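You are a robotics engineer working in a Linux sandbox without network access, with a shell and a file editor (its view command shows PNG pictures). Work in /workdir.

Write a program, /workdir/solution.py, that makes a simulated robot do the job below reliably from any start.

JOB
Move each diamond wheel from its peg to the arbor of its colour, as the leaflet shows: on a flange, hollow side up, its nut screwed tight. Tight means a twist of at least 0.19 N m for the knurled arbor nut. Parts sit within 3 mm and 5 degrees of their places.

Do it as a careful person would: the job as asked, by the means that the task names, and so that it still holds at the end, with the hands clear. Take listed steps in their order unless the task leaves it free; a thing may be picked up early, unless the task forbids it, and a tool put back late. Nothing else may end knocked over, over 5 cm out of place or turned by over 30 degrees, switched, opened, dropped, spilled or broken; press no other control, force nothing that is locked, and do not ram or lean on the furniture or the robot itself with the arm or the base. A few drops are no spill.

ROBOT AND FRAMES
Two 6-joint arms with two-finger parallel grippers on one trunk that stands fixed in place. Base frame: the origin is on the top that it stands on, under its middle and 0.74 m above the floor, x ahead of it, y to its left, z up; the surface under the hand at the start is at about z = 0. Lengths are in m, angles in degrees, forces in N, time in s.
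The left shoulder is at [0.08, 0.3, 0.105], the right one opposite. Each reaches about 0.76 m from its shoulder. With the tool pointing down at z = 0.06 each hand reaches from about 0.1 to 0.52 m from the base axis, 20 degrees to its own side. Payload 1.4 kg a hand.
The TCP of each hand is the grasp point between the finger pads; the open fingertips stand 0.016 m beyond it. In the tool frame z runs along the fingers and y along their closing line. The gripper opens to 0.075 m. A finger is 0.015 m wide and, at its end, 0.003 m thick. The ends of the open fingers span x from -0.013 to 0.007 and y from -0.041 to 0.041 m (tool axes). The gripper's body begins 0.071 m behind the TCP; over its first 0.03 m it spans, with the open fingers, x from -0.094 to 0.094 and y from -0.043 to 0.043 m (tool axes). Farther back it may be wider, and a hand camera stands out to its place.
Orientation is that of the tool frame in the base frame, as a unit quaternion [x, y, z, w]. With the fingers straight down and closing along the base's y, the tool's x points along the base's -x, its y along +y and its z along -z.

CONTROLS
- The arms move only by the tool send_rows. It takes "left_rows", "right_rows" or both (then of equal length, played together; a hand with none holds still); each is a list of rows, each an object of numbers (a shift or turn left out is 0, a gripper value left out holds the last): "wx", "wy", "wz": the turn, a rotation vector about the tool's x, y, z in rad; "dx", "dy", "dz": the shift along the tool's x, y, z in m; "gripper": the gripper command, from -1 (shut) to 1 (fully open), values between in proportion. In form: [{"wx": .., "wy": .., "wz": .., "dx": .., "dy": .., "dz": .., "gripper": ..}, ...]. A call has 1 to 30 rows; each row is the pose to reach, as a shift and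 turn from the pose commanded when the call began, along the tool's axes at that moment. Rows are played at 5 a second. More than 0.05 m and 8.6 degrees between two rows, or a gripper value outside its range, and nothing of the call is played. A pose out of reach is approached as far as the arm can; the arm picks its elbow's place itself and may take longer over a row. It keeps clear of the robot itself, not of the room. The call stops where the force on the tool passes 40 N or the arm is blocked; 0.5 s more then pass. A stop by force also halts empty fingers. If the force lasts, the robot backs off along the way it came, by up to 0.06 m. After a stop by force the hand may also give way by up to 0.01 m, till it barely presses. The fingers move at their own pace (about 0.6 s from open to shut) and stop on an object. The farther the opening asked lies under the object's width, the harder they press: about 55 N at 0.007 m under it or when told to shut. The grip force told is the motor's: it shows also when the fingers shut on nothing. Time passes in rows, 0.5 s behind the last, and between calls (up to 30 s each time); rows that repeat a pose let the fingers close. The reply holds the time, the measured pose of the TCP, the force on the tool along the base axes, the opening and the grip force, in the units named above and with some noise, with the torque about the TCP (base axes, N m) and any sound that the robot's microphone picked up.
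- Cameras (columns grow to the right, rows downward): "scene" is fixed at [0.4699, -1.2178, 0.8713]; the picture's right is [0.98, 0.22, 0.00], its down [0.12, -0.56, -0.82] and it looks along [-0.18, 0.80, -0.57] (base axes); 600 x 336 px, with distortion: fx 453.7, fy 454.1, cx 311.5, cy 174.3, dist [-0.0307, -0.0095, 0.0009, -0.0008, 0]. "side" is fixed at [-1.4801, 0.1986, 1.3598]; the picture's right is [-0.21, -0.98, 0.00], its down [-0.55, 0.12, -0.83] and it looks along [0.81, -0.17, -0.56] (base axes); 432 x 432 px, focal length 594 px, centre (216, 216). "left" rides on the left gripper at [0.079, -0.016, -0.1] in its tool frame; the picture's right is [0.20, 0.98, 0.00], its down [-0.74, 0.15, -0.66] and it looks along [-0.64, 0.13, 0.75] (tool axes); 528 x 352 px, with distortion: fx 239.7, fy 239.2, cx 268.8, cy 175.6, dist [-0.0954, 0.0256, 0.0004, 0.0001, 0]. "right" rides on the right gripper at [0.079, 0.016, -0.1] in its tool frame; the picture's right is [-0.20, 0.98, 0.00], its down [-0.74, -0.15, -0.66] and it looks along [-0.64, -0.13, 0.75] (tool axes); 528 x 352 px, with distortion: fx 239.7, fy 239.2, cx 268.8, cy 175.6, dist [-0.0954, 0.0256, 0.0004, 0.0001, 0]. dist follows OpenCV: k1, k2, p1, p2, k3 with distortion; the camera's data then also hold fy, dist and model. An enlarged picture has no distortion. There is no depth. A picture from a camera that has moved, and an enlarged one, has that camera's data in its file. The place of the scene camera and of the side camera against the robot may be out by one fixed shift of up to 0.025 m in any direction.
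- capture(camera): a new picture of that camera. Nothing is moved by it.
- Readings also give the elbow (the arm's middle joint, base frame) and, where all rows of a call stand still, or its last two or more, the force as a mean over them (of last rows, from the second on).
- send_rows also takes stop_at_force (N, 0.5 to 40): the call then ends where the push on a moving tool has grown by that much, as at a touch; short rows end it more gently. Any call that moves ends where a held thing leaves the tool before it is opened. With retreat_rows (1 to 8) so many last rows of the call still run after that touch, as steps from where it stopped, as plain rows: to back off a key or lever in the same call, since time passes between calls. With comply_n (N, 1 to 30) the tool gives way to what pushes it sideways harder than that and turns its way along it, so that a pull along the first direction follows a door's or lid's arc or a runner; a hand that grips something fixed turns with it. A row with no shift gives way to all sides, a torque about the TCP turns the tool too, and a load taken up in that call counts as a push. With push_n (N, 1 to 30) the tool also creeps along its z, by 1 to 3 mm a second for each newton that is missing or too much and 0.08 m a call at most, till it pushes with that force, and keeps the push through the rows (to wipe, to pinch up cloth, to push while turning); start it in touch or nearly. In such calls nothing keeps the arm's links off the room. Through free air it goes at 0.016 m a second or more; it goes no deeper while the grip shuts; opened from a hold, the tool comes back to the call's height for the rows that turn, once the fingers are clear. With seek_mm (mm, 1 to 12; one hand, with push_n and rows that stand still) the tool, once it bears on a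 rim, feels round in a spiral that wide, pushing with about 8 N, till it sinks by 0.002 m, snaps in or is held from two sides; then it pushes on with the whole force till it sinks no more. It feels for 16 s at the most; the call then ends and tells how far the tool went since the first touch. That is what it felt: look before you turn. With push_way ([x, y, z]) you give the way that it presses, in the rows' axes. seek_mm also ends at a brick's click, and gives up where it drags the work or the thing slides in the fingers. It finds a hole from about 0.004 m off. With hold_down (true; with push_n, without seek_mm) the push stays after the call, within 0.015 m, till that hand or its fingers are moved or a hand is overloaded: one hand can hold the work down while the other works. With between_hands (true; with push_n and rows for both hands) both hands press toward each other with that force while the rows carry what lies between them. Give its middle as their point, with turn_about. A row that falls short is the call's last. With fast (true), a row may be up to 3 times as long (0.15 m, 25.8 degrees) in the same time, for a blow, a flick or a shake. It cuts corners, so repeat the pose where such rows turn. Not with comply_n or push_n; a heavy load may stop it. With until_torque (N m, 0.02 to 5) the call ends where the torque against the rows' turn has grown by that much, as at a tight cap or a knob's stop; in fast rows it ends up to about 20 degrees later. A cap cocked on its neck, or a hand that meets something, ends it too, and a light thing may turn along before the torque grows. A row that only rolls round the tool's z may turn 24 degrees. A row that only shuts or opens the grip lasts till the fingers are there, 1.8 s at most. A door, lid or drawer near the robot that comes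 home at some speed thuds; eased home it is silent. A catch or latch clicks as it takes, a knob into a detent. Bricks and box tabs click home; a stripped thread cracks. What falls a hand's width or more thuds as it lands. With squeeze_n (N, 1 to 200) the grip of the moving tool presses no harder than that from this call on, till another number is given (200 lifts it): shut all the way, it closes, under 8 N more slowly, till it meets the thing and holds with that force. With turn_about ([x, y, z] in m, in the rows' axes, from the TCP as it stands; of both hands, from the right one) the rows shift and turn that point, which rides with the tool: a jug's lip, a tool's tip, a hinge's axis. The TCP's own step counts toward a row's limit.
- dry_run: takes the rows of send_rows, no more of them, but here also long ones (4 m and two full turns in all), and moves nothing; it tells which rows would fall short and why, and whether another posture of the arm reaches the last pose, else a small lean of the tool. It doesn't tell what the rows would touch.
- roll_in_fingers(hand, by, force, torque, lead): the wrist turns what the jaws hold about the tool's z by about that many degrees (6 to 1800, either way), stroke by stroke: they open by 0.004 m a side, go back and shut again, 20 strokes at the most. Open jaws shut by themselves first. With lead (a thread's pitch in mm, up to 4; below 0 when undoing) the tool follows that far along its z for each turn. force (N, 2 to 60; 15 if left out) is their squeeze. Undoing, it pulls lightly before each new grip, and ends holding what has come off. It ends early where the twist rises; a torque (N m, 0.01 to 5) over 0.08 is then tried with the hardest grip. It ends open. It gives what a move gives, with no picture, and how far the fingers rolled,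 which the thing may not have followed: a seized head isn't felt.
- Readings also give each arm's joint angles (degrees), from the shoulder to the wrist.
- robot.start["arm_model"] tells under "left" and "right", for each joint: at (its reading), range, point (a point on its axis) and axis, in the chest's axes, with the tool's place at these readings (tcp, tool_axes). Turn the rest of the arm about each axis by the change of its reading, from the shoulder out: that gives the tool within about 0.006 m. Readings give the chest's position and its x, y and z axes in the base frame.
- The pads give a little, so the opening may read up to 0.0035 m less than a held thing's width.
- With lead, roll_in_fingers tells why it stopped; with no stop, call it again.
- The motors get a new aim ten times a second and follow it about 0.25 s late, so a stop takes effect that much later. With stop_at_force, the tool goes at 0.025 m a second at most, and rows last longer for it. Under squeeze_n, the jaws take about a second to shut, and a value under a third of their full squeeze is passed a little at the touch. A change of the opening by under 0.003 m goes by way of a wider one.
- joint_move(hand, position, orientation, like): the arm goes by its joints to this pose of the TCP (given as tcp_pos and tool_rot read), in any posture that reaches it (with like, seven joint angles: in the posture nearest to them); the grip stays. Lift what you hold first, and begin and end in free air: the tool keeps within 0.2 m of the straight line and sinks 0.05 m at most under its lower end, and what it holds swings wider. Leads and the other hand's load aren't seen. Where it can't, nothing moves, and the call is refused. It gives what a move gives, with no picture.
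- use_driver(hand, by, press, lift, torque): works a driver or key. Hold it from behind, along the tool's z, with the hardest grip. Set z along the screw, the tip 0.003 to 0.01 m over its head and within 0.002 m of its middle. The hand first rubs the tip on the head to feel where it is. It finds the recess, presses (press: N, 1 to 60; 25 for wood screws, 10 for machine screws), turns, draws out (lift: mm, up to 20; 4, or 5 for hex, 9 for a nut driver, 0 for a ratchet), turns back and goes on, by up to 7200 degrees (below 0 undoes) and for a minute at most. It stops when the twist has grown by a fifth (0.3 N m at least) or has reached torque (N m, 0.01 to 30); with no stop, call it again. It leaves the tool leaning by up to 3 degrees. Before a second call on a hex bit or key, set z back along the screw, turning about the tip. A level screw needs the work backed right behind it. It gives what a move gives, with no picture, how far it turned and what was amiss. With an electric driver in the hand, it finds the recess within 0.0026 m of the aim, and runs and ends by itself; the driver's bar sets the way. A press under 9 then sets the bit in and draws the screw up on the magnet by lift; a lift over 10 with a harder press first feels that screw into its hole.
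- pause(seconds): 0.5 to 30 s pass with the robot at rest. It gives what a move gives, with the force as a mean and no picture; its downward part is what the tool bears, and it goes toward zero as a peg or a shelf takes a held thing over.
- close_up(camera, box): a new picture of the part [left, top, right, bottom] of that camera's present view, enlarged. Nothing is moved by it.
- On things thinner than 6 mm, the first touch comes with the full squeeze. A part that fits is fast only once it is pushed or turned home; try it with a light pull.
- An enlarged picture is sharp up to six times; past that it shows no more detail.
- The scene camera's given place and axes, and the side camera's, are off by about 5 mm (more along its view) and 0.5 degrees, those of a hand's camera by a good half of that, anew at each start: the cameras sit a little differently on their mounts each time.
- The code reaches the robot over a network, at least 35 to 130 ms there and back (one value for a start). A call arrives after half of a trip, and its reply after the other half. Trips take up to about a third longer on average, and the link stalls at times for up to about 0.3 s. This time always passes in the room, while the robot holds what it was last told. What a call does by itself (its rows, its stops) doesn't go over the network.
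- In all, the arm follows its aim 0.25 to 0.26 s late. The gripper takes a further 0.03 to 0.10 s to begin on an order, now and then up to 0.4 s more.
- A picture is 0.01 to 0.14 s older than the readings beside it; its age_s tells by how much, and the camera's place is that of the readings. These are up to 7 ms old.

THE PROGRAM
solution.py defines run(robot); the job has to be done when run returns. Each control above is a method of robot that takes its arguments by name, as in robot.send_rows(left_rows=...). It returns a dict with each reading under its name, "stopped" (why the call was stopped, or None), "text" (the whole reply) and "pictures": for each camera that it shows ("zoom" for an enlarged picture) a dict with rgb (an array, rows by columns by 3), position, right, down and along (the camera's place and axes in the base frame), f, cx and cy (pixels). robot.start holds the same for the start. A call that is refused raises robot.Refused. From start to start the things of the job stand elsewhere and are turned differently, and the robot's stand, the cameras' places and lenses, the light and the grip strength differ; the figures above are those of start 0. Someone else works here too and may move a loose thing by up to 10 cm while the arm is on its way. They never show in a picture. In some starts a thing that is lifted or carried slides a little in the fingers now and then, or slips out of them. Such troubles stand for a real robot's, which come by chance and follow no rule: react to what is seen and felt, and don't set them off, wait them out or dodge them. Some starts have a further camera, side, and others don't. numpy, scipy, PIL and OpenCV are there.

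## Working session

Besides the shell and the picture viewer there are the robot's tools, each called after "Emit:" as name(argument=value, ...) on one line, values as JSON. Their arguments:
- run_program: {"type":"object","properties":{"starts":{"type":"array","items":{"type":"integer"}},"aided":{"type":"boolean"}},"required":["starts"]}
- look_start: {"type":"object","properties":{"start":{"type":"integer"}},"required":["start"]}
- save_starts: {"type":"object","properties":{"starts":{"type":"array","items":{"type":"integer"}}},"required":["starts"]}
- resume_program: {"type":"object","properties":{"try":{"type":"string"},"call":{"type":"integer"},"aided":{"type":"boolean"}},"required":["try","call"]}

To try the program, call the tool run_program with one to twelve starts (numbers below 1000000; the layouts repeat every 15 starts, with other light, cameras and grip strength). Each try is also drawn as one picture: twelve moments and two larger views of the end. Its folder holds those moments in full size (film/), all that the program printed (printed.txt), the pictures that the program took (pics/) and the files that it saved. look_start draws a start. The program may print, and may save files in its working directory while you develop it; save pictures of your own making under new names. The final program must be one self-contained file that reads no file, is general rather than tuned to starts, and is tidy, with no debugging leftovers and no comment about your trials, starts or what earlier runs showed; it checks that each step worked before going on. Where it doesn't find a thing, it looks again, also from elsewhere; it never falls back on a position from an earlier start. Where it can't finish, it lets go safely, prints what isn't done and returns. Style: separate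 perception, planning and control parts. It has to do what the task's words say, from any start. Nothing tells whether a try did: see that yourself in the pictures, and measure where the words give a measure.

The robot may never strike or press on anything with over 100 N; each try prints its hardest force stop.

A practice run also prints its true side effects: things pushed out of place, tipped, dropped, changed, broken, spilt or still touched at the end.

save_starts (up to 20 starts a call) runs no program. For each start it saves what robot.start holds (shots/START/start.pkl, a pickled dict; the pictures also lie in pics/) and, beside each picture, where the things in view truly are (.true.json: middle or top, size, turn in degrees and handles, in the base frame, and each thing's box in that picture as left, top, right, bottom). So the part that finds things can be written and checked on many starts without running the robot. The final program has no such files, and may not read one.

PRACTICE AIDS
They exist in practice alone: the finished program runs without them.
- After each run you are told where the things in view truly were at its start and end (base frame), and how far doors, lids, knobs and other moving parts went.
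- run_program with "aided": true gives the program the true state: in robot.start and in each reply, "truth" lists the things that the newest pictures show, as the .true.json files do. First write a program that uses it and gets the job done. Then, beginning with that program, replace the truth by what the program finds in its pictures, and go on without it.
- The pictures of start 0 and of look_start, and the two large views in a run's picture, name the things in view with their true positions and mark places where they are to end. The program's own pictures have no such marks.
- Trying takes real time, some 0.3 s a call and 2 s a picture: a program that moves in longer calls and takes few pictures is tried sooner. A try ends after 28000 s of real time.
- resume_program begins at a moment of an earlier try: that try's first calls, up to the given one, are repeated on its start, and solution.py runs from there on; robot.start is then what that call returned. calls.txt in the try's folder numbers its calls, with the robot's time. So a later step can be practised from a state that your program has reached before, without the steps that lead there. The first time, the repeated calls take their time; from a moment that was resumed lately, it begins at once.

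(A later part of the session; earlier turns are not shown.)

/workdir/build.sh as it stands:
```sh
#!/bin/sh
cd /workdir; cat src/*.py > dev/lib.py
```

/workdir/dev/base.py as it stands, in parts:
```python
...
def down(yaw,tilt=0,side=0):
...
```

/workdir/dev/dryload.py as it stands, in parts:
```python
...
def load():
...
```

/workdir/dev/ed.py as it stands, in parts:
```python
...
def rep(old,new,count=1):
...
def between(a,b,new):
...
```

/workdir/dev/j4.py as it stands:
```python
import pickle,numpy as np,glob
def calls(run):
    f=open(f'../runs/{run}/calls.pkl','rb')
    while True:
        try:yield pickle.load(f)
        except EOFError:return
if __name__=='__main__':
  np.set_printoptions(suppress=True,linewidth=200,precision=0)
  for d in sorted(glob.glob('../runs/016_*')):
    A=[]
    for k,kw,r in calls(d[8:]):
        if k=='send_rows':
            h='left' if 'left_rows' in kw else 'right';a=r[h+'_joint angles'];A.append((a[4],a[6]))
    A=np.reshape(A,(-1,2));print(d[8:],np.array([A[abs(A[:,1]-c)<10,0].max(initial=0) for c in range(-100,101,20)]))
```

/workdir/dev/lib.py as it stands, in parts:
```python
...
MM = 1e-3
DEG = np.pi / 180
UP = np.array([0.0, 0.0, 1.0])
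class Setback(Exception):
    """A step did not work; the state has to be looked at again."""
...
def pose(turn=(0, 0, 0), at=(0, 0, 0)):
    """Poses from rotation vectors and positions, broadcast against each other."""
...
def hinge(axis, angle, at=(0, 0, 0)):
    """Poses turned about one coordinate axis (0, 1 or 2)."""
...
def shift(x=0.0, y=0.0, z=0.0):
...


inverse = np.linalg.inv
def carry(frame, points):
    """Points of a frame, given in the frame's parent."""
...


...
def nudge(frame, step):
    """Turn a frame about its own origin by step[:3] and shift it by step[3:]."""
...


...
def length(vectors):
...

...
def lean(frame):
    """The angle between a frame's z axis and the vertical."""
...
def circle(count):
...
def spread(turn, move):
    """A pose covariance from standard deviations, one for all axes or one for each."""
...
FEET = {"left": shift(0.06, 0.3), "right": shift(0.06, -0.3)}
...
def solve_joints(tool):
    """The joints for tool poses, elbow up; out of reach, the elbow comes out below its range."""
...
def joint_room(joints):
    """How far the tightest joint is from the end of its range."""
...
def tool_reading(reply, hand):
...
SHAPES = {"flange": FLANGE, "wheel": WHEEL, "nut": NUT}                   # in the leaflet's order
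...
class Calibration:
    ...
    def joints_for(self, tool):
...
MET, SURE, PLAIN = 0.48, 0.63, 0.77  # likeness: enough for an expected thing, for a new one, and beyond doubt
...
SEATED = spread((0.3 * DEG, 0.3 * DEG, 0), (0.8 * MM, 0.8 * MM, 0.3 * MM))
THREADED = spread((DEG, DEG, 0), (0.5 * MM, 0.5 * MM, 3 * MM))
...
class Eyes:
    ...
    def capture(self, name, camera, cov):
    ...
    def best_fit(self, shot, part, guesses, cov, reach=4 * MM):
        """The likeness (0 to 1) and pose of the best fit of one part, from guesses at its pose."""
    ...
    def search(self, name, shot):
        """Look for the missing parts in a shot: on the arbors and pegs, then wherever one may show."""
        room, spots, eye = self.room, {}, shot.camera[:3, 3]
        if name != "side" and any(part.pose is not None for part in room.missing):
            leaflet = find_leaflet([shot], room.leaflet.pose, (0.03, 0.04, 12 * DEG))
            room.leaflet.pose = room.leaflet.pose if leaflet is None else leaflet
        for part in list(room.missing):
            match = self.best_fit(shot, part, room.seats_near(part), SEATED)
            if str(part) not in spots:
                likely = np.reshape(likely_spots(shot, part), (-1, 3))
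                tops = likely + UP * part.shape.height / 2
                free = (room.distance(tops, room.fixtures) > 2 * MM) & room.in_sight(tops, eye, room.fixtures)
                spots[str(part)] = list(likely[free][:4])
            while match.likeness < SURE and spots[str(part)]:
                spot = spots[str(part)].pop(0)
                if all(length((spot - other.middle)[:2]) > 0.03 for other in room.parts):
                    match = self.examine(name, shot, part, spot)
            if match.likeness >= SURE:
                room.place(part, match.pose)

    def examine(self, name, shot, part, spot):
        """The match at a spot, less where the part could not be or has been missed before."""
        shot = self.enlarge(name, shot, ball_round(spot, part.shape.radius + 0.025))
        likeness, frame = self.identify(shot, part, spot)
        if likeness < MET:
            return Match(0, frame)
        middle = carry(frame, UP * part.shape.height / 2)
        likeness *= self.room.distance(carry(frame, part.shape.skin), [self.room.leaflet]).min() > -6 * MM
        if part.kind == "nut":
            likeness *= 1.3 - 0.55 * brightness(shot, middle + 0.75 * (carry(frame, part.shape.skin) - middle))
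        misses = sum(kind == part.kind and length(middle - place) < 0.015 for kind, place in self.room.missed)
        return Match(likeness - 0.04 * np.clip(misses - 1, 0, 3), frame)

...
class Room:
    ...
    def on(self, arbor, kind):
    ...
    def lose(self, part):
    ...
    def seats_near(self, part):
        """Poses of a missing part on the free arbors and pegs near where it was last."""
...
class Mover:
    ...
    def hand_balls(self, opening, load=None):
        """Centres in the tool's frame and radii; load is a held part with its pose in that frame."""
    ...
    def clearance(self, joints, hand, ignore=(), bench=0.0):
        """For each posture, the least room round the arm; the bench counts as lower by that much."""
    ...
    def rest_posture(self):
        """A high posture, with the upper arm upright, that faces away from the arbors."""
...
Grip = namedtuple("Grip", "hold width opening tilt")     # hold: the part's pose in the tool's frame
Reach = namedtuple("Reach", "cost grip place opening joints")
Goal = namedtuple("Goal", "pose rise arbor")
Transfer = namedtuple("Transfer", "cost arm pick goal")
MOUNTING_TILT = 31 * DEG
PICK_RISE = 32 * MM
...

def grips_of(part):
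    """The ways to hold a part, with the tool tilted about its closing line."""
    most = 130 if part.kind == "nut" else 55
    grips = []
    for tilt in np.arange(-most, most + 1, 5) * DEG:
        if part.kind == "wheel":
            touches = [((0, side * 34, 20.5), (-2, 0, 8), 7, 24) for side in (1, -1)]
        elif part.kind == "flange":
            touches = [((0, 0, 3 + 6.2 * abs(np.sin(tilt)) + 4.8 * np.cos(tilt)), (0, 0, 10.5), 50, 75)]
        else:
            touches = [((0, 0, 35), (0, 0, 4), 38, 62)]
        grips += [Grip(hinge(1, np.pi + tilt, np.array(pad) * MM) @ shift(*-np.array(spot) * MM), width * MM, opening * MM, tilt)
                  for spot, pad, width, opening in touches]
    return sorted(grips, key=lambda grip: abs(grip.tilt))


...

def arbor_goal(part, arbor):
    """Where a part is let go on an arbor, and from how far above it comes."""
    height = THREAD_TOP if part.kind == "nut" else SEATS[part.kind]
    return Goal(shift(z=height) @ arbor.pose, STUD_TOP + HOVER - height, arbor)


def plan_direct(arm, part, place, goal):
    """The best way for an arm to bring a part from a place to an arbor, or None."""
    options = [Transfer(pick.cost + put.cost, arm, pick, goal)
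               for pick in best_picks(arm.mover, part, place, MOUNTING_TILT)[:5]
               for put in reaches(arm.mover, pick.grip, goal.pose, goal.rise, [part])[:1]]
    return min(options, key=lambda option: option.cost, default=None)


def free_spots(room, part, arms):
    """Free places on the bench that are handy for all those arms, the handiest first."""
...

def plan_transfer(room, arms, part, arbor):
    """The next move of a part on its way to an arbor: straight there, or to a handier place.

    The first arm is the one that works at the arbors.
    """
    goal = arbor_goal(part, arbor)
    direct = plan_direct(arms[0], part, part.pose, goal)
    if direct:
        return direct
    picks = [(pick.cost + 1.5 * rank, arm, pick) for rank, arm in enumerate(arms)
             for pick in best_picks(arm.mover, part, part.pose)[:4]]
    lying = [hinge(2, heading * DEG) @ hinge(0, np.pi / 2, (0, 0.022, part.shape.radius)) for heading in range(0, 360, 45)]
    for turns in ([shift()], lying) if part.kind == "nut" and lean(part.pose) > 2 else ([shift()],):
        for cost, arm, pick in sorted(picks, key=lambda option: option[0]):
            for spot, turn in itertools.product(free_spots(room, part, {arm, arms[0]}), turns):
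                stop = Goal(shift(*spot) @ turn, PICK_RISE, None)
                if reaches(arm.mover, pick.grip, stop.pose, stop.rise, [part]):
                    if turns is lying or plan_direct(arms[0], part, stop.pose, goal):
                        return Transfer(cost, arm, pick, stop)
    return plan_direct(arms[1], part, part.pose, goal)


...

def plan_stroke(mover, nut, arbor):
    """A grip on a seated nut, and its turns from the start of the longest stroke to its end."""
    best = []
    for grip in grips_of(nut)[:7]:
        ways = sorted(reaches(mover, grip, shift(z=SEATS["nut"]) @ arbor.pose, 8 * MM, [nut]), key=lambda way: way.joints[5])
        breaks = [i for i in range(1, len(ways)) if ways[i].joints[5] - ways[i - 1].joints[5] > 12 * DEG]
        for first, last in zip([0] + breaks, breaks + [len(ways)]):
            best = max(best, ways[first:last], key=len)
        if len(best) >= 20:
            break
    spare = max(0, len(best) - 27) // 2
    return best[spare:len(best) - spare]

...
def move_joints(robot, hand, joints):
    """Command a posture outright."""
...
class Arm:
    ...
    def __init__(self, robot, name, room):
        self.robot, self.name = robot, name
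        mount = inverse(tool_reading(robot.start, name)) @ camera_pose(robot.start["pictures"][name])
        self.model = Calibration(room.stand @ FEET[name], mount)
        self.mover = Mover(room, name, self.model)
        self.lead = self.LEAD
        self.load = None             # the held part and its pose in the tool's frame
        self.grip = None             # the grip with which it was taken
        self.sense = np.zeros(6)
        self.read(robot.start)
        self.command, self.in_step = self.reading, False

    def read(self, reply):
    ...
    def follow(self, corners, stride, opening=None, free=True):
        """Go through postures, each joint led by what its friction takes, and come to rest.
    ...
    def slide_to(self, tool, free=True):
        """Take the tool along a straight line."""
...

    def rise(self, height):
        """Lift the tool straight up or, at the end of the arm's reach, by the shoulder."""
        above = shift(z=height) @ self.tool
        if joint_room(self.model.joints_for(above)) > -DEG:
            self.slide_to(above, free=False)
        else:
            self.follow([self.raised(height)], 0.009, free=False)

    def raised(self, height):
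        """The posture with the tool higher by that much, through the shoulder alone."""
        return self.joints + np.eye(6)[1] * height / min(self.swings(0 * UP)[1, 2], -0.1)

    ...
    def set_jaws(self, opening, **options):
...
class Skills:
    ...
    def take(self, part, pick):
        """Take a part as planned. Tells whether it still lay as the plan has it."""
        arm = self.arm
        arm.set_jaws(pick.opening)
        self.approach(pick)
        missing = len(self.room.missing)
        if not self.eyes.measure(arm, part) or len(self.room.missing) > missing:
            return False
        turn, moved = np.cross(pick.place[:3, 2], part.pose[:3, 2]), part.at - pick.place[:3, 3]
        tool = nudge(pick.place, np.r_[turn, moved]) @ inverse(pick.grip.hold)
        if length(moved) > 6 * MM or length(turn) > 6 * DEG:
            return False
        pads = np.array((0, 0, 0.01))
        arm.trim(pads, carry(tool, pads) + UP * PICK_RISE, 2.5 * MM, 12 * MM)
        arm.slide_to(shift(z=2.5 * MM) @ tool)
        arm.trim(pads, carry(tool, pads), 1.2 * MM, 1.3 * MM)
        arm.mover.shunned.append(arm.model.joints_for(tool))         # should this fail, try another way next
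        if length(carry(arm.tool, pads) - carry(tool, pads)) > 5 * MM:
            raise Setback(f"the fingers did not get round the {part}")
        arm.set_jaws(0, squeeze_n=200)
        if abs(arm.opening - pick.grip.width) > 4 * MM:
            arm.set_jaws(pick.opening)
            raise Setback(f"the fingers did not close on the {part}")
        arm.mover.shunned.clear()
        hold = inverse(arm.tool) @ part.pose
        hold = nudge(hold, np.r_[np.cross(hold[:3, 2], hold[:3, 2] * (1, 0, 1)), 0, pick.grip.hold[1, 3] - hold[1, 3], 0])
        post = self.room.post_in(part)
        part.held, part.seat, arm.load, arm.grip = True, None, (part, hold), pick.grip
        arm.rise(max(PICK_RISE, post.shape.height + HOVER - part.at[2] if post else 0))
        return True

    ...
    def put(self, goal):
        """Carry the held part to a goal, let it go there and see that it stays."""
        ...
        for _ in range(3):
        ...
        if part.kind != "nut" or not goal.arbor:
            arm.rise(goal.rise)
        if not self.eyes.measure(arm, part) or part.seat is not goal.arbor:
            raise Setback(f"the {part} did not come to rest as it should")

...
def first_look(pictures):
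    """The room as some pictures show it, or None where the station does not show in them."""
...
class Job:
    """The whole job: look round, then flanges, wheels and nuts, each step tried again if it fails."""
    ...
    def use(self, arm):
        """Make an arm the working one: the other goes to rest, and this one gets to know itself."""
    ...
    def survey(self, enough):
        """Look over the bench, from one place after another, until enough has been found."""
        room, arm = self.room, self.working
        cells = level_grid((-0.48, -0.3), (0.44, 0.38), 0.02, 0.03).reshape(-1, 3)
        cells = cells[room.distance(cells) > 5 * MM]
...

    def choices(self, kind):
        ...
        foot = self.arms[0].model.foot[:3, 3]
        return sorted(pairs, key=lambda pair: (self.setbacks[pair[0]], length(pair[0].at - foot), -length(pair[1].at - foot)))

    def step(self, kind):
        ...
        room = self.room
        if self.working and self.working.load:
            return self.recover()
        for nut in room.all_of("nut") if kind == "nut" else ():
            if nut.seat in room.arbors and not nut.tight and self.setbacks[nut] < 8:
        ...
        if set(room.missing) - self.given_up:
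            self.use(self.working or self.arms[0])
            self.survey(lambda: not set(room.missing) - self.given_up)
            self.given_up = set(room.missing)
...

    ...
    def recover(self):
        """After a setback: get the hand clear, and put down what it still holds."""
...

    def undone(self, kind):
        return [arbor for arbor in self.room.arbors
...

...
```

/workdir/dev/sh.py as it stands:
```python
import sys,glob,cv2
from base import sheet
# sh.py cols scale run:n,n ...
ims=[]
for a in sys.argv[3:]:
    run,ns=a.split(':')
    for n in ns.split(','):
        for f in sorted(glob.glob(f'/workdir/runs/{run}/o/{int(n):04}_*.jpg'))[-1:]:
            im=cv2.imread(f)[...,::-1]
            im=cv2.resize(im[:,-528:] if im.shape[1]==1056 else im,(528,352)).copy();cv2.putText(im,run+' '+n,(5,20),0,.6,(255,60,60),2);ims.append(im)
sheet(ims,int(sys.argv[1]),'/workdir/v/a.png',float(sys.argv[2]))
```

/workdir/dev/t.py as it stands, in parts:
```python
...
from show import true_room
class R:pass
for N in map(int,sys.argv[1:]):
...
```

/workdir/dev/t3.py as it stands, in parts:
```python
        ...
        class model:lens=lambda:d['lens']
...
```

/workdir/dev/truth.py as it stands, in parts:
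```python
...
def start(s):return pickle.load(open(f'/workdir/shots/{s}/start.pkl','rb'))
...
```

```bash
cd /workdir/dev && python - <<'EOF'
from j4 import *
for d in sorted(glob.glob('../runs/01[46]_*')):
    out=[]
    for n,(k,kw,r) in enumerate(calls(d[8:])):
        if k=='send_rows':
            h='left' if 'left_rows' in kw else 'right';a=r[h+'_joint angles']
            if a[4]>77 and (52<abs(a[6])<70 or 35<a[3]<50 and a[1]>30):out.append((n,h[0],[round(x) for x in a]))
    print(d[8:],len(out),out[::max(1,len(out)//3)])
EOF
W=200 ../lg 016_start7 300 312; W=200 ../lg 016_start2 232 262 "look|route"
```

```text
014_start1 4 [(56, 'r', [69, 51, 0, 45, 80, 87, 106]), (59, 'r', [69, 51, 0, 45, 82, 87, 106]), (60, 'r', [69, 51, 0, 45, 82, 87, 106]), (63, 'r', [69, 52, 0, 46, 81, 87, 106])]
014_start11 10 [(102, 'r', [81, 44, 0, 49, 86, 75, 77]), (111, 'r', [81, 45, 0, 50, 86, 74, 77]), (138, 'r', [81, 44, 0, 48, 87, 74, 77]), (156, 'r', [81, 45, 0, 46, 87, 74, 77])]
014_start12 3 [(54, 'l', [74, -10, 0, 102, 82, 129, 69]), (286, 'l', [43, 52, 0, 42, 81, 98, -109]), (293, 'l', [43, 53, 0, 41, 81, 98, -109])]
014_start2 0 []
014_start3 16 [(220, 'r', [11, 48, 0, 45, 79, 92, 1]), (255, 'r', [-3, 21, 0, 83, 79, 91, 69]), (262, 'r', [-4, 21, 0, 83, 79, 90, 69]), (267, 'r', [-3, 23, 0, 83, 79, 90, 69])]
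014_start4 4 [(78, 'r', [76, 49, 0, 50, 78, 87, 1]), (81, 'r', [76, 49, 0, 50, 79, 89, 1]), (143, 'r', [8, 42, 0, 56, 80, 89, 54]), (156, 'r', [8, 43, 0, 55, 81, 88, 54])]
014_start7 5 [(57, 'r', [79, 52, 0, 44, 79, 90, -2]), (60, 'r', [79, 52, 0, 43, 79, 91, -2]), (61, 'r', [79, 52, 0, 43, 81, 91, -2]), (65, 'r', [79, 52, 0, 45, 79, 90, -3]), (87, 'r', [69, 57, 0, 37, 80, 95, -110])]
014_start9 5 [(184, 'l', [55, 12, 0, 105, 79, 124, -66]), (199, 'l', [69, -2, 0, 97, 81, 105, 66]), (349, 'r', [63, 15, 0, 53, 83, 84, 61]), (376, 'l', [13, -5, 0, 87, 84, 71, -65]), (444, 'l', [41, 2, 0, 115, 81, 50, 53])]
016_start1 7 [(350, 'r', [1, 28, 0, 71, 80, 88, 60]), (356, 'r', [1, 28, 0, 73, 77, 86, 60]), (411, 'r', [10, 50, 0, 44, 79, 88, 1]), (425, 'r', [10, 54, 0, 40, 81, 88, 1])]
016_start10 0 []
016_start11 0 []
016_start12 5 [(117, 'l', [-42, 59, 0, 36, 79, 75, 108]), (120, 'l', [-42, 59, 0, 36, 78, 76, 108]), (124, 'l', [-42, 59, 0, 37, 78, 75, 106]), (408, 'l', [43, 52, 0, 42, 80, 98, -109]), (416, 'l', [43, 53, 0, 42, 81, 98, -109])]
016_start14 7 [(201, 'r', [62, 40, 0, 59, 79, 89, -57]), (205, 'r', [62, 40, 0, 59, 78, 89, -57]), (388, 'r', [15, 51, 0, 41, 82, 95, -112]), (398, 'r', [15, 53, 0, 42, 82, 94, -112])]
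016_start2 2 [(178, 'r', [45, 46, 0, 48, 79, 91, 20]), (187, 'r', [45, 48, 0, 45, 79, 90, 20])]
016_start4 4 [(188, 'r', [21, 42, 0, 55, 80, 89, -53]), (191, 'r', [21, 42, 0, 55, 80, 88, -53]), (202, 'r', [22, 42, 0, 56, 80, 89, -52]), (221, 'r', [-14, 51, 0, 46, 79, 79, 107])]
016_start5 0 []
016_start6 4 [(85, 'r', [75, 51, 0, 47, 80, 93, -105]), (93, 'r', [75, 52, 0, 46, 81, 93, -105]), (116, 'r', [-31, 2, 0, 108, 84, 52, 57]), (123, 'r', [-31, 2, 0, 108, 84, 52, 57])]
016_start7 8 [(93, 'r', [80, 51, 0, 45, 79, 90, -2]), (100, 'r', [79, 51, 0, 46, 79, 90, -3]), (119, 'r', [68, 56, 0, 36, 81, 93, -109]), (293, 'r', [12, 54, 0, 38, 81, 101, -106])]
016_start8 2 [(83, 'r', [71, 55, 0, 37, 80, 94, 48]), (90, 'r', [71, 56, 0, 37, 80, 94, 49])]
016_start9 6 [(538, 'r', [25, 11, 0, 86, 82, 55, 63]), (727, 'l', [29, 12, 0, 67, 81, 62, -62]), (911, 'r', [45, 15, 0, 97, 83, 50, 56])]
#300 t510  mv r [ 0. 0.6 0. 0.4 -0.6 0. ] err [-0.1 -0.5 0.8 -0.3 0.1 -0. ] [-0.2 -1.6 0.4] F [-8.6, -2.3, -3.0] tw 0.02 w 61.8
#301 t512  mv r [ 0. 0. 0. -0.4 0. 0. ] err [-0.1 0.2 -0.9 0.3 -0. 0. ] [1.5 1.3 2.9] F [-1.2, 0.4, -0.6] tw 0.08 w 61.8
#302 t514  mv r [ 0. 0.3 0. 0.4 -0.4 0. ] err [ 0.2 0.3 -0.2 0.4 -0.2 0.1] [-2. 0.1 -1.9] F [-5.1, -1.5, -2.3] tw -0.0 w 61.8
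#303 t516  mv r [0. 0. 0. 0. 0.6 0. ] err [ 0.1 -0.2 0.3 -0.2 -0.2 -0.1] [-1. 0.8 -0.1] F [-4.7, -1.9, -1.1] tw 0.01 w 61.8
#304 t518  mv r [0. 0. 0. 0. 0.5 0. ] err [-0.1 -0.1 0.2 -0.2 0.1 -0.1] [ 1.1 -0.5 0.3] F [4.2, 1.6, 0.1] tw 0.06 w 61.8
#305 t520  mv r [ 0. 0. 0. 0. -0.4 0. ] err [-0. 0.4 -0.7 0.5 0.3 0.1] [ 1. -0.7 0.4] F [1.7, 1.2, -0.1] tw 0.05 w 61.8
#305 t520  trim None [ 0.6 -1.4 -0.5]
#306 t522  jaws 0.0 37.2
#307 t525  mv r [ -0. 2.8 -12.6 9.8 -0. -0. ] err [ 0. 0.1 0.8 -5. -0. -0. ] [ 9.3 15.1 -2.1] F [-12.8, -3.0, -7.7] tw 0.09 w 37.2
#307 t525 == put
#307 t525  route 3 [ 37. 21. 82. 80. 8. -43.] 0.8s
#309 t531  mv r [ 24.9 -37.3 50. 0.5 -3. 63. ] err [ 0.1 0.2 -0.2 0.2 -1. -0.1] [-3.1 0.3 -1. ] F [0.7, 0.1, -1.7] tw 0.02 w 37.2
#311 t531  look r True [ 0.3 0.01 -0.04] [ 0.3 0.1 -0.4] 0.4s
#311 t531 LOAD nut True 0.56 [-1.3 2.7 81.7] slip [1. 0.51 0.16] [ 2.1 -0.3 -1.5] lean 0.42 true-seen [-0.6 1.7 -1.7] tilt 1 yaw 9.0
#311 t531 == thread_on
#312 t534  mv r [-0.4 -0.3 1.9 -1.4 -0.2 -0.5] err [-0.1 0.2 0. -1.4 -0.2 -0.3] [ 0.7 5.6 -2.5] F [1.4, 1.0, -2.0] tw -0.01 w 37.2
#232 t336 LOAD red wheel True 0.86 [-294.8 -20.8 34.7] slip [-1.05 7.44 0.1 ] [ 2.1 -1. 0.1] lean 7.59 true-seen [ 1.3 0. -0.5] tilt 9 yaw 79.0
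#232 t336 == lower
#233 t339  mv r [ 1.4 -5.4 14.8 -16.9 1.7 1.4] err [-0.2 -0.4 0. 0.2 0.2 -0.1] [1.8 0.6 2. ] F [-0.8, 1.4, -1.5] tw -0.01 w 8.1
#234 t341  mv r [ 0.2 0.5 0.3 -0.6 -0.2 0.2] err [-0.2 -0.4 -0.2 0.5 0.2 -0.1] [1.6 0.4 3.1] F [-0.1, 3.0, 0.0] tw -0.05 w 8.1
#235 t342  jaws 24.0 24.1
#236 t345  mv r [-0. -1.6 -5.4 6.9 -0. -0. ] err [-0. -1.1 0.9 1.2 0. 0. ] [ 5.5 -7.4 2.7] F [-1.0, -6.0, -3.2] tw -0.01 w 24.1
#238 t345 MEASURE red wheel True 0.89 [-297.6 -21.7 0.9] moved [ 2.4 -1.7 0.9] lean 0.28 seat None true-seen [ 1.3 0.6 -0.9] tilt 0 yaw 78.0
#238 t345 STEP wheel
#238 t345 PLAN red wheel [-297.6 -21.7 0.9] -> red arbor ('right', (0.35), (0.0), (24.0), ([90., 26., 86., 61., 1., -3.]), ([ 0., 0., 42.])) 1.0s
#238 t345 == take
#239 t348  jaws 24.0 24.1
#241 t351  mv r [ 10.5 8.4 -10.2 7.4 -1.7 -4.3] err [-0.1 -0.1 -0.1 0.2 -0.2 0. ] [ 0.1 -0.2 1.2] F [0.5, 3.0, 0.2] tw -0.03 w 24.1
#243 t351 MEASURE red wheel True 0.84 [-298.4 -21.5 0.4] moved [-0.7 0.2 -0.5] lean 0.47 seat None true-seen [ 2. 0.4 -0.4] tilt 0 yaw 78.0
#243 t351  trim None [0.2 0.8 0.5]
#244 t354  mv r [ 0.2 1.2 5.2 -6.4 0.2 0.2] err [-0. -0.1 -0.1 0.1 0.2 0. ] [0.4 0.7 0.8] F [-0.1, 2.3, 0.3] tw -0.02 w 24.1
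#245 t356  mv r [0. 0.6 0. 0. 0. 0. ] err [-0.1 0.3 -0. 0.2 -0.1 -0. ] [ 1.2 -0.4 -1.4] F [-0.2, -1.8, -1.8] tw -0.01 w 24.1
#246 t358  mv r [ 0. -0.3 0. -0.3 -0.4 0. ] err [-0. -0.7 0. 0.2 0.1 0.1] [0.2 0.3 4.3] F [0.0, -1.2, -1.8] tw -0.01 w 24.1
#247 t360  mv r [0. 0.7 0. 0. 0. 0. ] err [-0. -0.1 -0.1 0.2 0. -0.1] [0.1 0.1 1.2] F [1.0, -0.4, -0.7] tw -0.01 w 24.1
#247 t360  trim None [ 0.9 -0.2 1.4]
#248 t362  jaws 0.0 8.3
#249 t364  mv r [-0. -1.3 -5.4 6.8 0. -0. ] err [ 0. 0.2 0.8 0.8 -0. -0.1] [ 4.8 -5. -3.2] F [0.4, -0.3, -2.6] tw -0.01 w 8.3
#249 t364 == put
#251 t371  mv r [-54.2 -10.8 2.7 6.9 0.3 5.8] err [ 0.1 0. 0.2 -0.4 -0.3 -0. ] [-1.4 1.1 -1.1] F [1.8, 0.4, -2.0] tw -0.02 w 8.3
#253 t371 LOAD red wheel True 0.78 [-0.9 3.9 80.2] slip [ 0.51 -0.26 0. ] [-1.6 0.2 0.5] lean 0.57 true-seen [ 0.2 0.5 -0.2] tilt 0 yaw 22.0
#253 t371 == thread_on
#254 t373  mv r [-0.3 -0.2 1.6 -0.8 -0.1 -0.3] err [ 0.1 -0. 0.2 -0.1 -0.3 0.2] [-1.4 -0.1 -0.7] F [0.2, -0.5, -1.4] tw -0.01 w 8.3
#256 t373 LOAD red wheel True 0.75 [-1.5 0. 73.8] slip [0.22 0.16 0. ] [ 0. -0.1 0.1] lean 0.21 true-seen [ 0.8 -0. 0.2] tilt 1 yaw 22.0
#257 t376  mv r [ 0. 0.5 0. -0.2 0.4 0. ] err [ 0. 0.4 0.1 0.1 -0.2 -0.1] [-0.7 -0.5 -1.9] F [1.2, 0.4, -1.4] tw 0.02 w 8.3
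#258 t378  mv r [ 0. -0.4 0. -0.1 0.2 0. ] err [-0.1 0.4 -0. 0.2 -0.2 -0. ] [-0.1 -0.6 -1.5] F [0.3, -0.2, -3.0] tw 0.02 w 8.3
#259 t380  mv r [ 0. 0. 0. -0.2 0. 0. ] err [-0.1 0. -0. 0.2 -0.1 -0.1] [ 0.2 -0.5 0.1] F [0.9, 1.4, -1.8] tw 0.04 w 8.3
#259 t380  trim None [ 0. -0.7 -1.7]
#260 t383  mv r [0. 2.4 0. 0. 0. 0. ] err [ 0.1 -0.2 0.3 -0.5 0. 0.1] [-0.3 0.6 -0.7] F [-0.4, -0.7, -2.5] tw 0.03 w 8.3
#260 t383 == lower
#261 t385  mv r [-0.1 -2.6 6.3 -6.8 -0.1 -0.1] err [ 0. -0.3 -0.2 -0.1 0. 0. ] [0.3 1.3 2.1] F [3.0, 2.9, -0.3] tw -0.01 w 8.3
#262 t387  mv r [-0. 0.4 0.6 -0.3 -0. -0. ] err [-0. -0.3 -0.2 -0. -0. -0. ] [0.2 1.1 2. ] F [0.3, 0.9, -1.3] tw 0.03 w 8.3
```

```bash
cd /workdir/dev && python - <<'EOF'
from j4 import *
for run,ns in(('016_start7',[293,296,297,298,306,307,309,312,315]),('014_start3',[422,423,425,426,428,432,436,437]),('016_start2',[202,204,207,209])):
    for n,(k,kw,r) in enumerate(calls(run)):
        if n in ns and 'right_moment' in r:print(run,n,r['right_joint angles'],r['right_force'],r['right_moment'],r['right_gripper_width'])
EOF
python sh.py 1 1 016_start2:211
```

```text
016_start7 293 [12.3, 54.4, 0.0, 38.5, 81.2, 100.7, -106.1] [-9.6, -1.9, -3.4] [0.01, 0.04, -0.03] 0.0618
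016_start7 296 [12.3, 54.7, 0.0, 37.5, 80.5, 100.7, -106.0] [8.5, 2.1, 2.0] [0.0, 0.09, 0.0] 0.0618
016_start7 297 [12.5, 54.0, 0.0, 46.4, 73.2, 101.0, -105.9] [2.0, 1.0, 0.0] [-0.02, 0.09, 0.0] 0.0618
016_start7 298 [12.5, 54.6, 0.0, 45.1, 73.0, 101.0, -105.9] [-6.9, -2.8, -2.6] [0.01, -0.12, 0.03] 0.0618
016_start7 306 [12.3, 55.5, 0.0, 44.0, 74.8, 100.6, -106.0] [14.4, 4.0, 5.0] [0.04, 0.26, -0.08] 0.0372
016_start7 307 [12.3, 58.4, 0.0, 32.2, 79.6, 100.5, -106.0] [-12.8, -3.0, -7.7] [0.08, -0.62, 0.01] 0.0372
016_start7 309 [37.3, 21.2, 0.0, 82.0, 80.3, 96.6, -43.2] [0.7, 0.1, -1.7] [-0.05, 0.11, -0.04] 0.0372
016_start7 312 [36.7, 21.0, 0.0, 84.1, 77.4, 96.0, -44.1] [1.4, 1.0, -2.0] [-0.03, -0.01, 0.01] 0.0372
016_start7 315 [36.7, 21.7, 0.0, 84.2, 77.4, 96.0, -44.1] [-0.3, 1.1, -3.0] [0.03, -0.05, -0.03] 0.0372
014_start3 422 [22.1, 10.7, 0.0, 93.0, 76.2, 92.6, 11.6] [-1.5, -0.7, -1.7] [-0.06, 0.11, 0.06] 0.0556
014_start3 423 [22.1, 10.9, 0.0, 99.5, 65.2, 92.3, 11.6] [0.7, -0.4, -2.2] [0.02, -0.15, 0.07] 0.0556
014_start3 425 [34.1, 2.0, 0.0, 109.2, 62.6, 86.8, -87.7] [-3.5, 5.8, -1.7] [-0.03, -0.2, -0.34] 0.0556
014_start3 426 [34.2, 2.0, 0.0, 109.2, 62.4, 86.6, -87.8] [-1.4, 0.5, -1.7] [0.03, 0.11, -0.02] 0.0556
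014_start3 428 [34.3, 2.0, 0.0, 109.2, 62.5, 86.9, -87.8] [-0.2, 1.7, -1.0] [0.08, 0.11, 0.0] 0.0556
014_start3 432 [36.5, 3.7, 0.0, 108.0, 64.5, 90.8, -87.8] [-1.0, 5.6, 1.1] [-0.14, 0.08, -0.14] 0.0556
014_start3 436 [36.8, 3.6, 0.0, 100.5, 71.4, 97.8, -88.7] [-2.3, -0.2, -0.5] [0.02, 0.16, 0.09] 0.056
014_start3 437 [21.9, 11.1, 0.0, 92.9, 80.2, 93.6, 11.6] [-1.5, 0.2, -0.3] [0.05, 0.2, -0.01] 0.056
016_start2 202 [3.7, 24.5, 0.0, 85.6, 60.7, 91.5, 2.2] [-0.8, -0.7, -1.6] [0.0, 0.02, -0.01] 0.0088
016_start2 204 [3.6, 22.9, 0.0, 77.7, 69.1, 91.5, 2.2] [-4.8, -1.3, -3.1] [-0.02, -0.07, 0.0] 0.0178
016_start2 207 [3.6, 23.0, 0.0, 77.5, 69.2, 91.4, 2.2] [-6.9, -0.2, -4.4] [-0.03, -0.09, -0.03] 0.0239
016_start2 209 [13.0, 47.3, 0.0, 44.2, 75.7, 89.9, 62.8] [4.4, 2.4, 0.2] [0.1, -0.41, 0.03] 0.0239
```

```bash
cd /workdir && cp -r src old/src_0130 && cd dev && cat > e2.py <<'EOF'
from ed import *
rep('Reach = namedtuple("Reach", "cost grip place opening joints")','Reach = namedtuple("Reach", "cost grip place opening way joints")    # way: back from the place, per unit of height')
between('def grips_of(part):','def arbor_goal(part, arbor):','''def touches_of(part, tilt):
    """Where fingers at a tilt in degrees meet a part: its spot, the tool's spot, width and opening, in millimetres."""
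    if part.kind == "nut":
        return [((0, 0, 35 if abs(tilt) < 110 else 30), (0, 0, 4), 38, 62)]
    if part.kind == "flange" and abs(tilt) <= 55:
        return [((0, 0, 3 + 6.2 * abs(np.sin(tilt * DEG)) + 4.8 * np.cos(tilt * DEG)), (0, 0, 10.5), 50, 75)]
    if part.kind == "wheel" and -20 <= tilt <= 55:                   # astride its wall
        rim = np.interp(tilt, (-20, 0, 25, 55), (6, 0.5, 1.5, 5))
        return [((0, side * 34, 28), (-2, 0, rim), 8, 24) for side in (1, -1)]
    if part.kind == "wheel" and tilt <= -130:                        # from its back, one fingertip in the bore
        return [((0, side * 22, 0), (0, 0, 9), 30, 41) for side in (1, -1)]
    return []


def grips_of(part):
    """The ways to hold a part, the least tilted first. A tilt above zero brings the camera's side down."""
    return [Grip(hinge(1, (180 + tilt) * DEG, np.array(pad) * MM) @ shift(*-np.array(spot) * MM),
                 width * MM, opening * MM, tilt * DEG)
            for tilt in sorted(range(-145, 146, 5), key=abs) for spot, pad, width, opening in touches_of(part, tilt)]


def reaches(mover, grip, place, rise, ignore=(), spare=2 * MM):
    """The ways for the hand to come to a part at a place, best first.

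    It comes straight down or, where the part leans far over, along its fingers.
    The part is round, so that any turn of it about its own axis will do.
    """
    places = place @ hinge(2, np.arange(0, 360, 7.5) * DEG)
    tools = places @ inverse(grip.hold)
    downward = (tools[:, 2, 2] < -0.4) & (abs(tools[:, 2, 1]) < 0.45)
    if not downward.any():
        return []
    places, tools = places[downward], tools[downward]
    ways = np.where(lean(place) > 35 * DEG, tools[:, :3, 2] / tools[:, 2:3, 2], UP)
    joints = mover.model.joints_for(pose(at=np.linspace(0, rise * ways, 3, axis=1)) @ tools[:, None])
    slack = joint_room(joints).min(1)
    usable = np.flatnonzero(slack > 2.5 * DEG)
    found = {}
    for share in (0.4, 0.65, 1):
        opening = grip.width + share * (grip.opening - grip.width)
        room = mover.clearance(joints[usable], mover.hand_balls(opening), ignore, 8 * MM).min(1) if len(usable) else usable
        for i, free in zip(usable, room):
            cost = (3 * (1 + tools[i, 2, 2]) + 4 * abs(tools[i, 2, 1]) + 0.1 * joints[i, 0, 5] ** 2
                    + max(0, 1 - slack[i] / (8 * DEG)) + 2 * max(0, 1 - free / (10 * MM)) + (1 - share) ** 2 * 2)
            if free > spare and cost < found.get(i, (np.inf,))[0]:
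                found[i] = Reach(cost, grip, places[i], opening, ways[i], joints[i, -1])
        usable = usable[room > spare]
    return sorted(found.values(), key=lambda reach: reach.cost)


def best_picks(mover, part, place, new_lean, most_tilt):
    """The best few ways to take a part, each with another grip, so that the tool can give it a new lean."""
    picks = []
    for grip in grips_of(part):
        tilt = abs(abs(grip.tilt) - new_lean)
        later = 0.5 * tilt + 3 * (1 - np.cos(tilt))
        least = later + 3 * (1 - np.cos(abs(grip.tilt) - lean(place)))
        if tilt <= most_tilt and all(least < pick.cost + 0.5 for pick in picks):
            picks += [pick._replace(cost=pick.cost + later) for pick in reaches(mover, grip, place, PICK_RISE, [part])[:1]]
    return sorted(picks, key=lambda pick: pick.cost)[:6]


''')
rep("best_picks(arm.mover, part, place, MOUNTING_TILT)[:5]","best_picks(arm.mover, part, place, 0, MOUNTING_TILT)")
between('def plan_transfer(room, arms, part, arbor):','def plan_stroke(','''def stops(mover, part, grip, spots, new_lean):
    """Goals at some spots of the bench to which a grip can bring a part, leaning by that much."""
    for spot, heading in itertools.product(spots, range(0, 360, 30 if np.sin(new_lean) > 0.1 else 360)):
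        turn = hinge(2, heading * DEG) @ hinge(0, new_lean) @ shift(z=-part.shape.height / 2)
        place = shift(*spot - UP * carry(turn, part.shape.skin)[:, 2].min()) @ turn
        if reaches(mover, grip, place, PICK_RISE, [part]):
            yield Goal(place, PICK_RISE, None)


def plan_stopover(room, arms, part, place, new_lean, goes_on):
    """A move of a part from a place to one on the bench from which it can go on, or None."""
    picks = [(pick.cost + 1.5 * rank, arm, pick) for rank, arm in enumerate(arms)
             for pick in best_picks(arm.mover, part, place, new_lean, 56 * DEG)]
    for cost, arm, pick in sorted(picks, key=lambda option: option[0]):
        for stop in stops(arm.mover, part, pick.grip, free_spots(room, part, {arm, arms[0]}), new_lean):
            if goes_on(stop.pose):
                return Transfer(cost, arm, pick, stop)
    return None


def plan_transfer(room, arms, part, arbor):
    """The next move of a part on its way to an arbor, or None. The first arm is the one that works at the arbors.

    The part goes straight there; or upright to a handier place; or, where it has fallen over
    and cannot be stood up at once, on its side to a place where it can.
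    """
    goal = arbor_goal(part, arbor)

    def mount(place):
        return plan_direct(arms[0], part, place, goal)

    def stand_up(place):
        return plan_stopover(room, arms[:1], part, place, 0, mount)

    transfer = mount(part.pose) or plan_stopover(room, arms, part, part.pose, 0, mount)
    if not transfer and lean(part.pose) > 45 * DEG and part.kind != "flange":
        transfer = plan_stopover(room, arms, part, part.pose, 90 * DEG, stand_up)
    return transfer or plan_direct(arms[1], part, part.pose, goal)


def plan_put_down(room, arm):
    """A free place on the bench for the held part: upright, if the grip allows it."""
    part, hold = arm.load
    for new_lean in (0, np.pi / 2, np.pi):
        for stop in stops(arm.mover, part, arm.grip._replace(hold=hold), free_spots(room, part, [arm]), new_lean):
            return stop
    arm.mover.shunned.clear()
    raise Setback(f"there is no place to put the {part} down")


''')
between('    def rise(self, height):','    def raised(','''    def rise(self, height, way=UP):
        """Lift the tool along a straight line or, at the end of the arm's reach, by the shoulder."""
        above = shift(*height * way) @ self.tool
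        if joint_room(self.model.joints_for(above)) > -DEG:
            self.slide_to(above, free=False)
        else:
            self.follow([self.raised(height)], 0.009, free=False)

''')
rep('''        if not self.eyes.measure(arm, part) or len(self.room.missing) > missing:
''','''        if not self.eyes.measure(arm, part) or len(self.room.missing) > missing or part.seat in self.room.arbors:
''')
rep('''carry(tool, pads) + UP * PICK_RISE, 2.5 * MM, 12 * MM)
        arm.slide_to(shift(z=2.5 * MM) @ tool)''','''carry(tool, pads) + pick.way * PICK_RISE, 2.5 * MM, 12 * MM)
        arm.slide_to(shift(*pick.way * 2.5 * MM) @ tool)''')
rep('''        if length(carry(arm.tool, pads) - carry(tool, pads)) > 5 * MM:
            raise Setback(f"the fingers did not get round the {part}")
        arm.set_jaws(0, squeeze_n=200)
        if abs(arm.opening - pick.grip.width) > 4 * MM:
            arm.set_jaws(pick.opening)
            raise Setback(f"the fingers did not close on the {part}")
''','''        arrived = length(carry(arm.tool, pads) - carry(tool, pads)) < 5 * MM
        if arrived:
            arm.set_jaws(0, squeeze_n=200)
        if not arrived or abs(arm.opening - pick.grip.width) > 4 * MM:
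            arm.set_jaws(pick.opening)
            arm.rise(PICK_RISE, pick.way)
            raise Setback(f"the fingers did not close on the {part}")
''')
rep("            arm.rise(goal.rise)\n","            arm.rise(goal.rise, ways[0].way)\n")
# cocked nut
rep('''            match = self.best_fit(shot, part, room.seats_near(part), SEATED)
''','''            match = self.find_seated(shot, part)
''')
rep('''    def examine(self, name, shot, part, spot):''','''    def find_seated(self, shot, part):
        """The match of a missing part on an arbor or peg: square on it or, failing that, cocked."""
        seats = self.room.seats_near(part)
        square = self.best_fit(shot, part, seats, THREADED if part.kind == "nut" else SEATED)
        if square.likeness > PLAIN:
            return square
        cocked = [nudge(seat, np.r_[axis * 12 * DEG, 3 * MM * UP]) for seat in seats for axis in circle(6)
                  if length((seat[:3, 3] - part.at)[:2]) < 0.02]
        askew = self.best_fit(shot, part, cocked, spread(5 * DEG, 2 * MM))
        return askew if askew.likeness > square.likeness + 0.08 else square

    def examine(self, name, shot, part, spot):''')
# job
rep('''        room, arm = self.room, self.working
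        cells''','''        room, arm = self.room, self.use(self.working or self.arms[0]).arm
        cells''')
rep('''            self.use(self.working or self.arms[0])
            self.survey(''','''            self.survey(''')
rep('''        return sorted(pairs, key=lambda pair: (self.setbacks[pair[0]], length(pair[0].at - foot), -length(pair[1].at - foot)))
''','''
        def rank(pair):
            part, arbor = pair
            in_the_way = any(length((part.middle - each.at)[:2]) < 0.08 for each in room.arbors)
            return self.setbacks[part] - 3 * in_the_way, length(part.at - foot), -length(arbor.at - foot)

        return sorted(pairs, key=rank)
''')
rep('''        if self.working and self.working.load:
            return self.recover()
''','')
between('    def undone(self, kind):',None,'''    def let_go(self):
        """Where nothing else helps: set the held part down on what is under it."""
        arm = self.working
        if arm and arm.load:
            way = arm.model.joints_for(pose(at=-UP * np.arange(0, 0.3, 2 * MM)[:, None]) @ arm.tool)
            free = (arm.mover.clearance(way, arm.mover.hand_balls(arm.opening, arm.load)) > 2 * MM) & (joint_room(way) > 0)
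            if free[0]:
                with contextlib.suppress(Setback):
                    arm.follow(way[np.cumprod(free) > 0], 0.009, free=False)
            arm.set_jaws(arm.grip.opening)
            self.room.lose(arm.load[0])
            arm.load = None
        self.recover()

    def undone(self, kind):
        return [arbor for arbor in self.room.arbors
                if not self.room.on(arbor, kind) or (kind == "nut" and not self.room.on(arbor, kind).tight)]

    def attempt(self, action, *arguments):
        """Do something; if it fails, be it by a fit or a plan that has no solution, get the hand free again."""
        for measure in (lambda: action(*arguments), self.recover, self.recover, self.recover, self.let_go):
            try:
                measure()
                return
            except (Setback, self.robot.Refused, ValueError, IndexError) as trouble:
                print(f"Setback: {trouble}.")

    def work(self):
        for name in self.room.cameras:
            self.attempt(self.eyes.overlook, name)
        self.attempt(self.survey, lambda: not self.room.missing)
        for kind in SHAPES:
            for _ in range(45):
                if not self.undone(kind) or self.setbacks[kind] > 2:
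                    break
                self.attempt(self.step, kind)
        for arm in self.awake:
            self.attempt(arm.travel_to, arm.mover.rest_posture())
        for kind in SHAPES:
            for arbor in self.undone(kind):
                print(f"Not done: the {kind} of the {arbor}.")


def look_round(robot):
    """The room: from the first pictures or, failing that, from new ones with the hands raised and turned."""
    room = first_look(robot.start["pictures"])
    for roll in (0, 50, -50, 100, -100):
        if room is not None:
            break
        for hand in FEET:
            swing = solve_joints(inverse(FEET[hand]) @ tool_reading(robot.start, hand))[0]
            with contextlib.suppress(robot.Refused):
                move_joints(robot, hand, np.r_[swing, np.array((-20, 85, 82, 0, roll)) * DEG])
        room = first_look({name: robot.capture(camera=name)["pictures"][name] for name in robot.start["pictures"]})
    return room


def run(robot):
    room = look_round(robot)
    if room is None:
        print("Not done: the arbors and the leaflet were not found, so nothing was mounted.")
    else:
        Job(robot, room).work()
''')
rep("        self.read(robot.start)\n","        self.read(robot.pause(seconds=0.5))\n")
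EOF
python e2.py && sed -i 's/^class R:pass/class R:\n    def pause(s,**k):return s.start/' t.py && time python t.py 2 7 | cut -c1-150
```

```text
== 2 right [-90.   0.  42.  82.   0.   0.] [90.  0. 42. 82.  0.  0.]
   flange [-0.11 -0.17] blue arbor right 0.07 0 75 [ 40. -22. 139.  63.  -0.  32.] 0.6s 
   flange [-0.3  -0.04] red arbor right 0.0 0 75 [80. 25. 91. 64. -0. 12.] 0.7s 
   flange [-0.41  0.  ] green arbor right 0.9 15 75 [ 90.  32.  78.  54.  -4. -15.] 0.7s 
   blue wheel [-0.13  0.14] blue arbor right 0.6 5 24 [ 54.  45.  50.  80.  -2. -21.] 1.0s 
   green wheel [0.   0.14] green arbor right 0.64 5 24 [ 38.  44.  51.  80.  -3. -37.] 0.9s 
   red wheel [0.13 0.14] red arbor right 0.95 15 24 [14. 51. 39. 75.  6. 21.] 0.7s 
   nut [ 0.02 -0.18] blue arbor right 0.46 5 62 [ -2. -17. 130.  62.   2.  20.] 0.7s stroke 27 0
   nut [ 0.21 -0.16] red arbor right 0.3 0 62 [-21.  25.  85.  69.  -0.   2.] 0.8s stroke 28 0
   nut [0.3  0.08] green arbor right 1.95 30 62 [-2. 50. 48. 52. -5. -8.] 0.2s stroke 27 0
== 7 right [-90.   0.  42.  82.   0.   0.] [90.  0. 42. 82.  0.  0.]
   flange [-0.26 -0.02] blue arbor right 0.03 0 75 [74. 22. 95. 63.  0. -1.] 0.8s 
   flange [-0.33  0.07] red arbor right 0.03 0 75 [74. 50. 50. 80. -0. 29.] 0.7s 
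   flange [-0.25  0.19] green arbor right 0.72 20 75 [62. 50. 48. 61.  1.  1.] 0.4s 
   blue wheel [-0.13  0.14] blue arbor right 0.6 5 24 [ 54.  45.  50.  80.  -2. -21.] 1.0s 
   green wheel [0.   0.14] green arbor right 0.64 5 24 [ 38.  44.  51.  80.  -3. -37.] 0.9s 
   red wheel [0.13 0.14] red arbor right 0.95 15 24 [14. 51. 39. 75.  6. 21.] 0.7s 
   nut [ 0.14 -0.14] blue arbor right 0.45 5 62 [-10.  11. 104.  60.  -0.  -3.] 0.7s stroke 27 0
   nut [0.24 0.1 ] red arbor right 1.53 -15 62 [ -5.  56.  37.  81. -14. 108.] 0.4s stroke 28 0
   nut [0.35 0.19] [ 0.16 -0.14] right 3.04 55 62 [ 4. 58. 46. 20.  3.  2.] 0.9s 
   nut [ 0.16 -0.14] green arbor right 0.3 0 62 [-13.  18.  95.  66.  -0.   2.] 0.8s stroke 27 0
real	0m14.745s
user	0m14.607s
sys	0m0.212s
```

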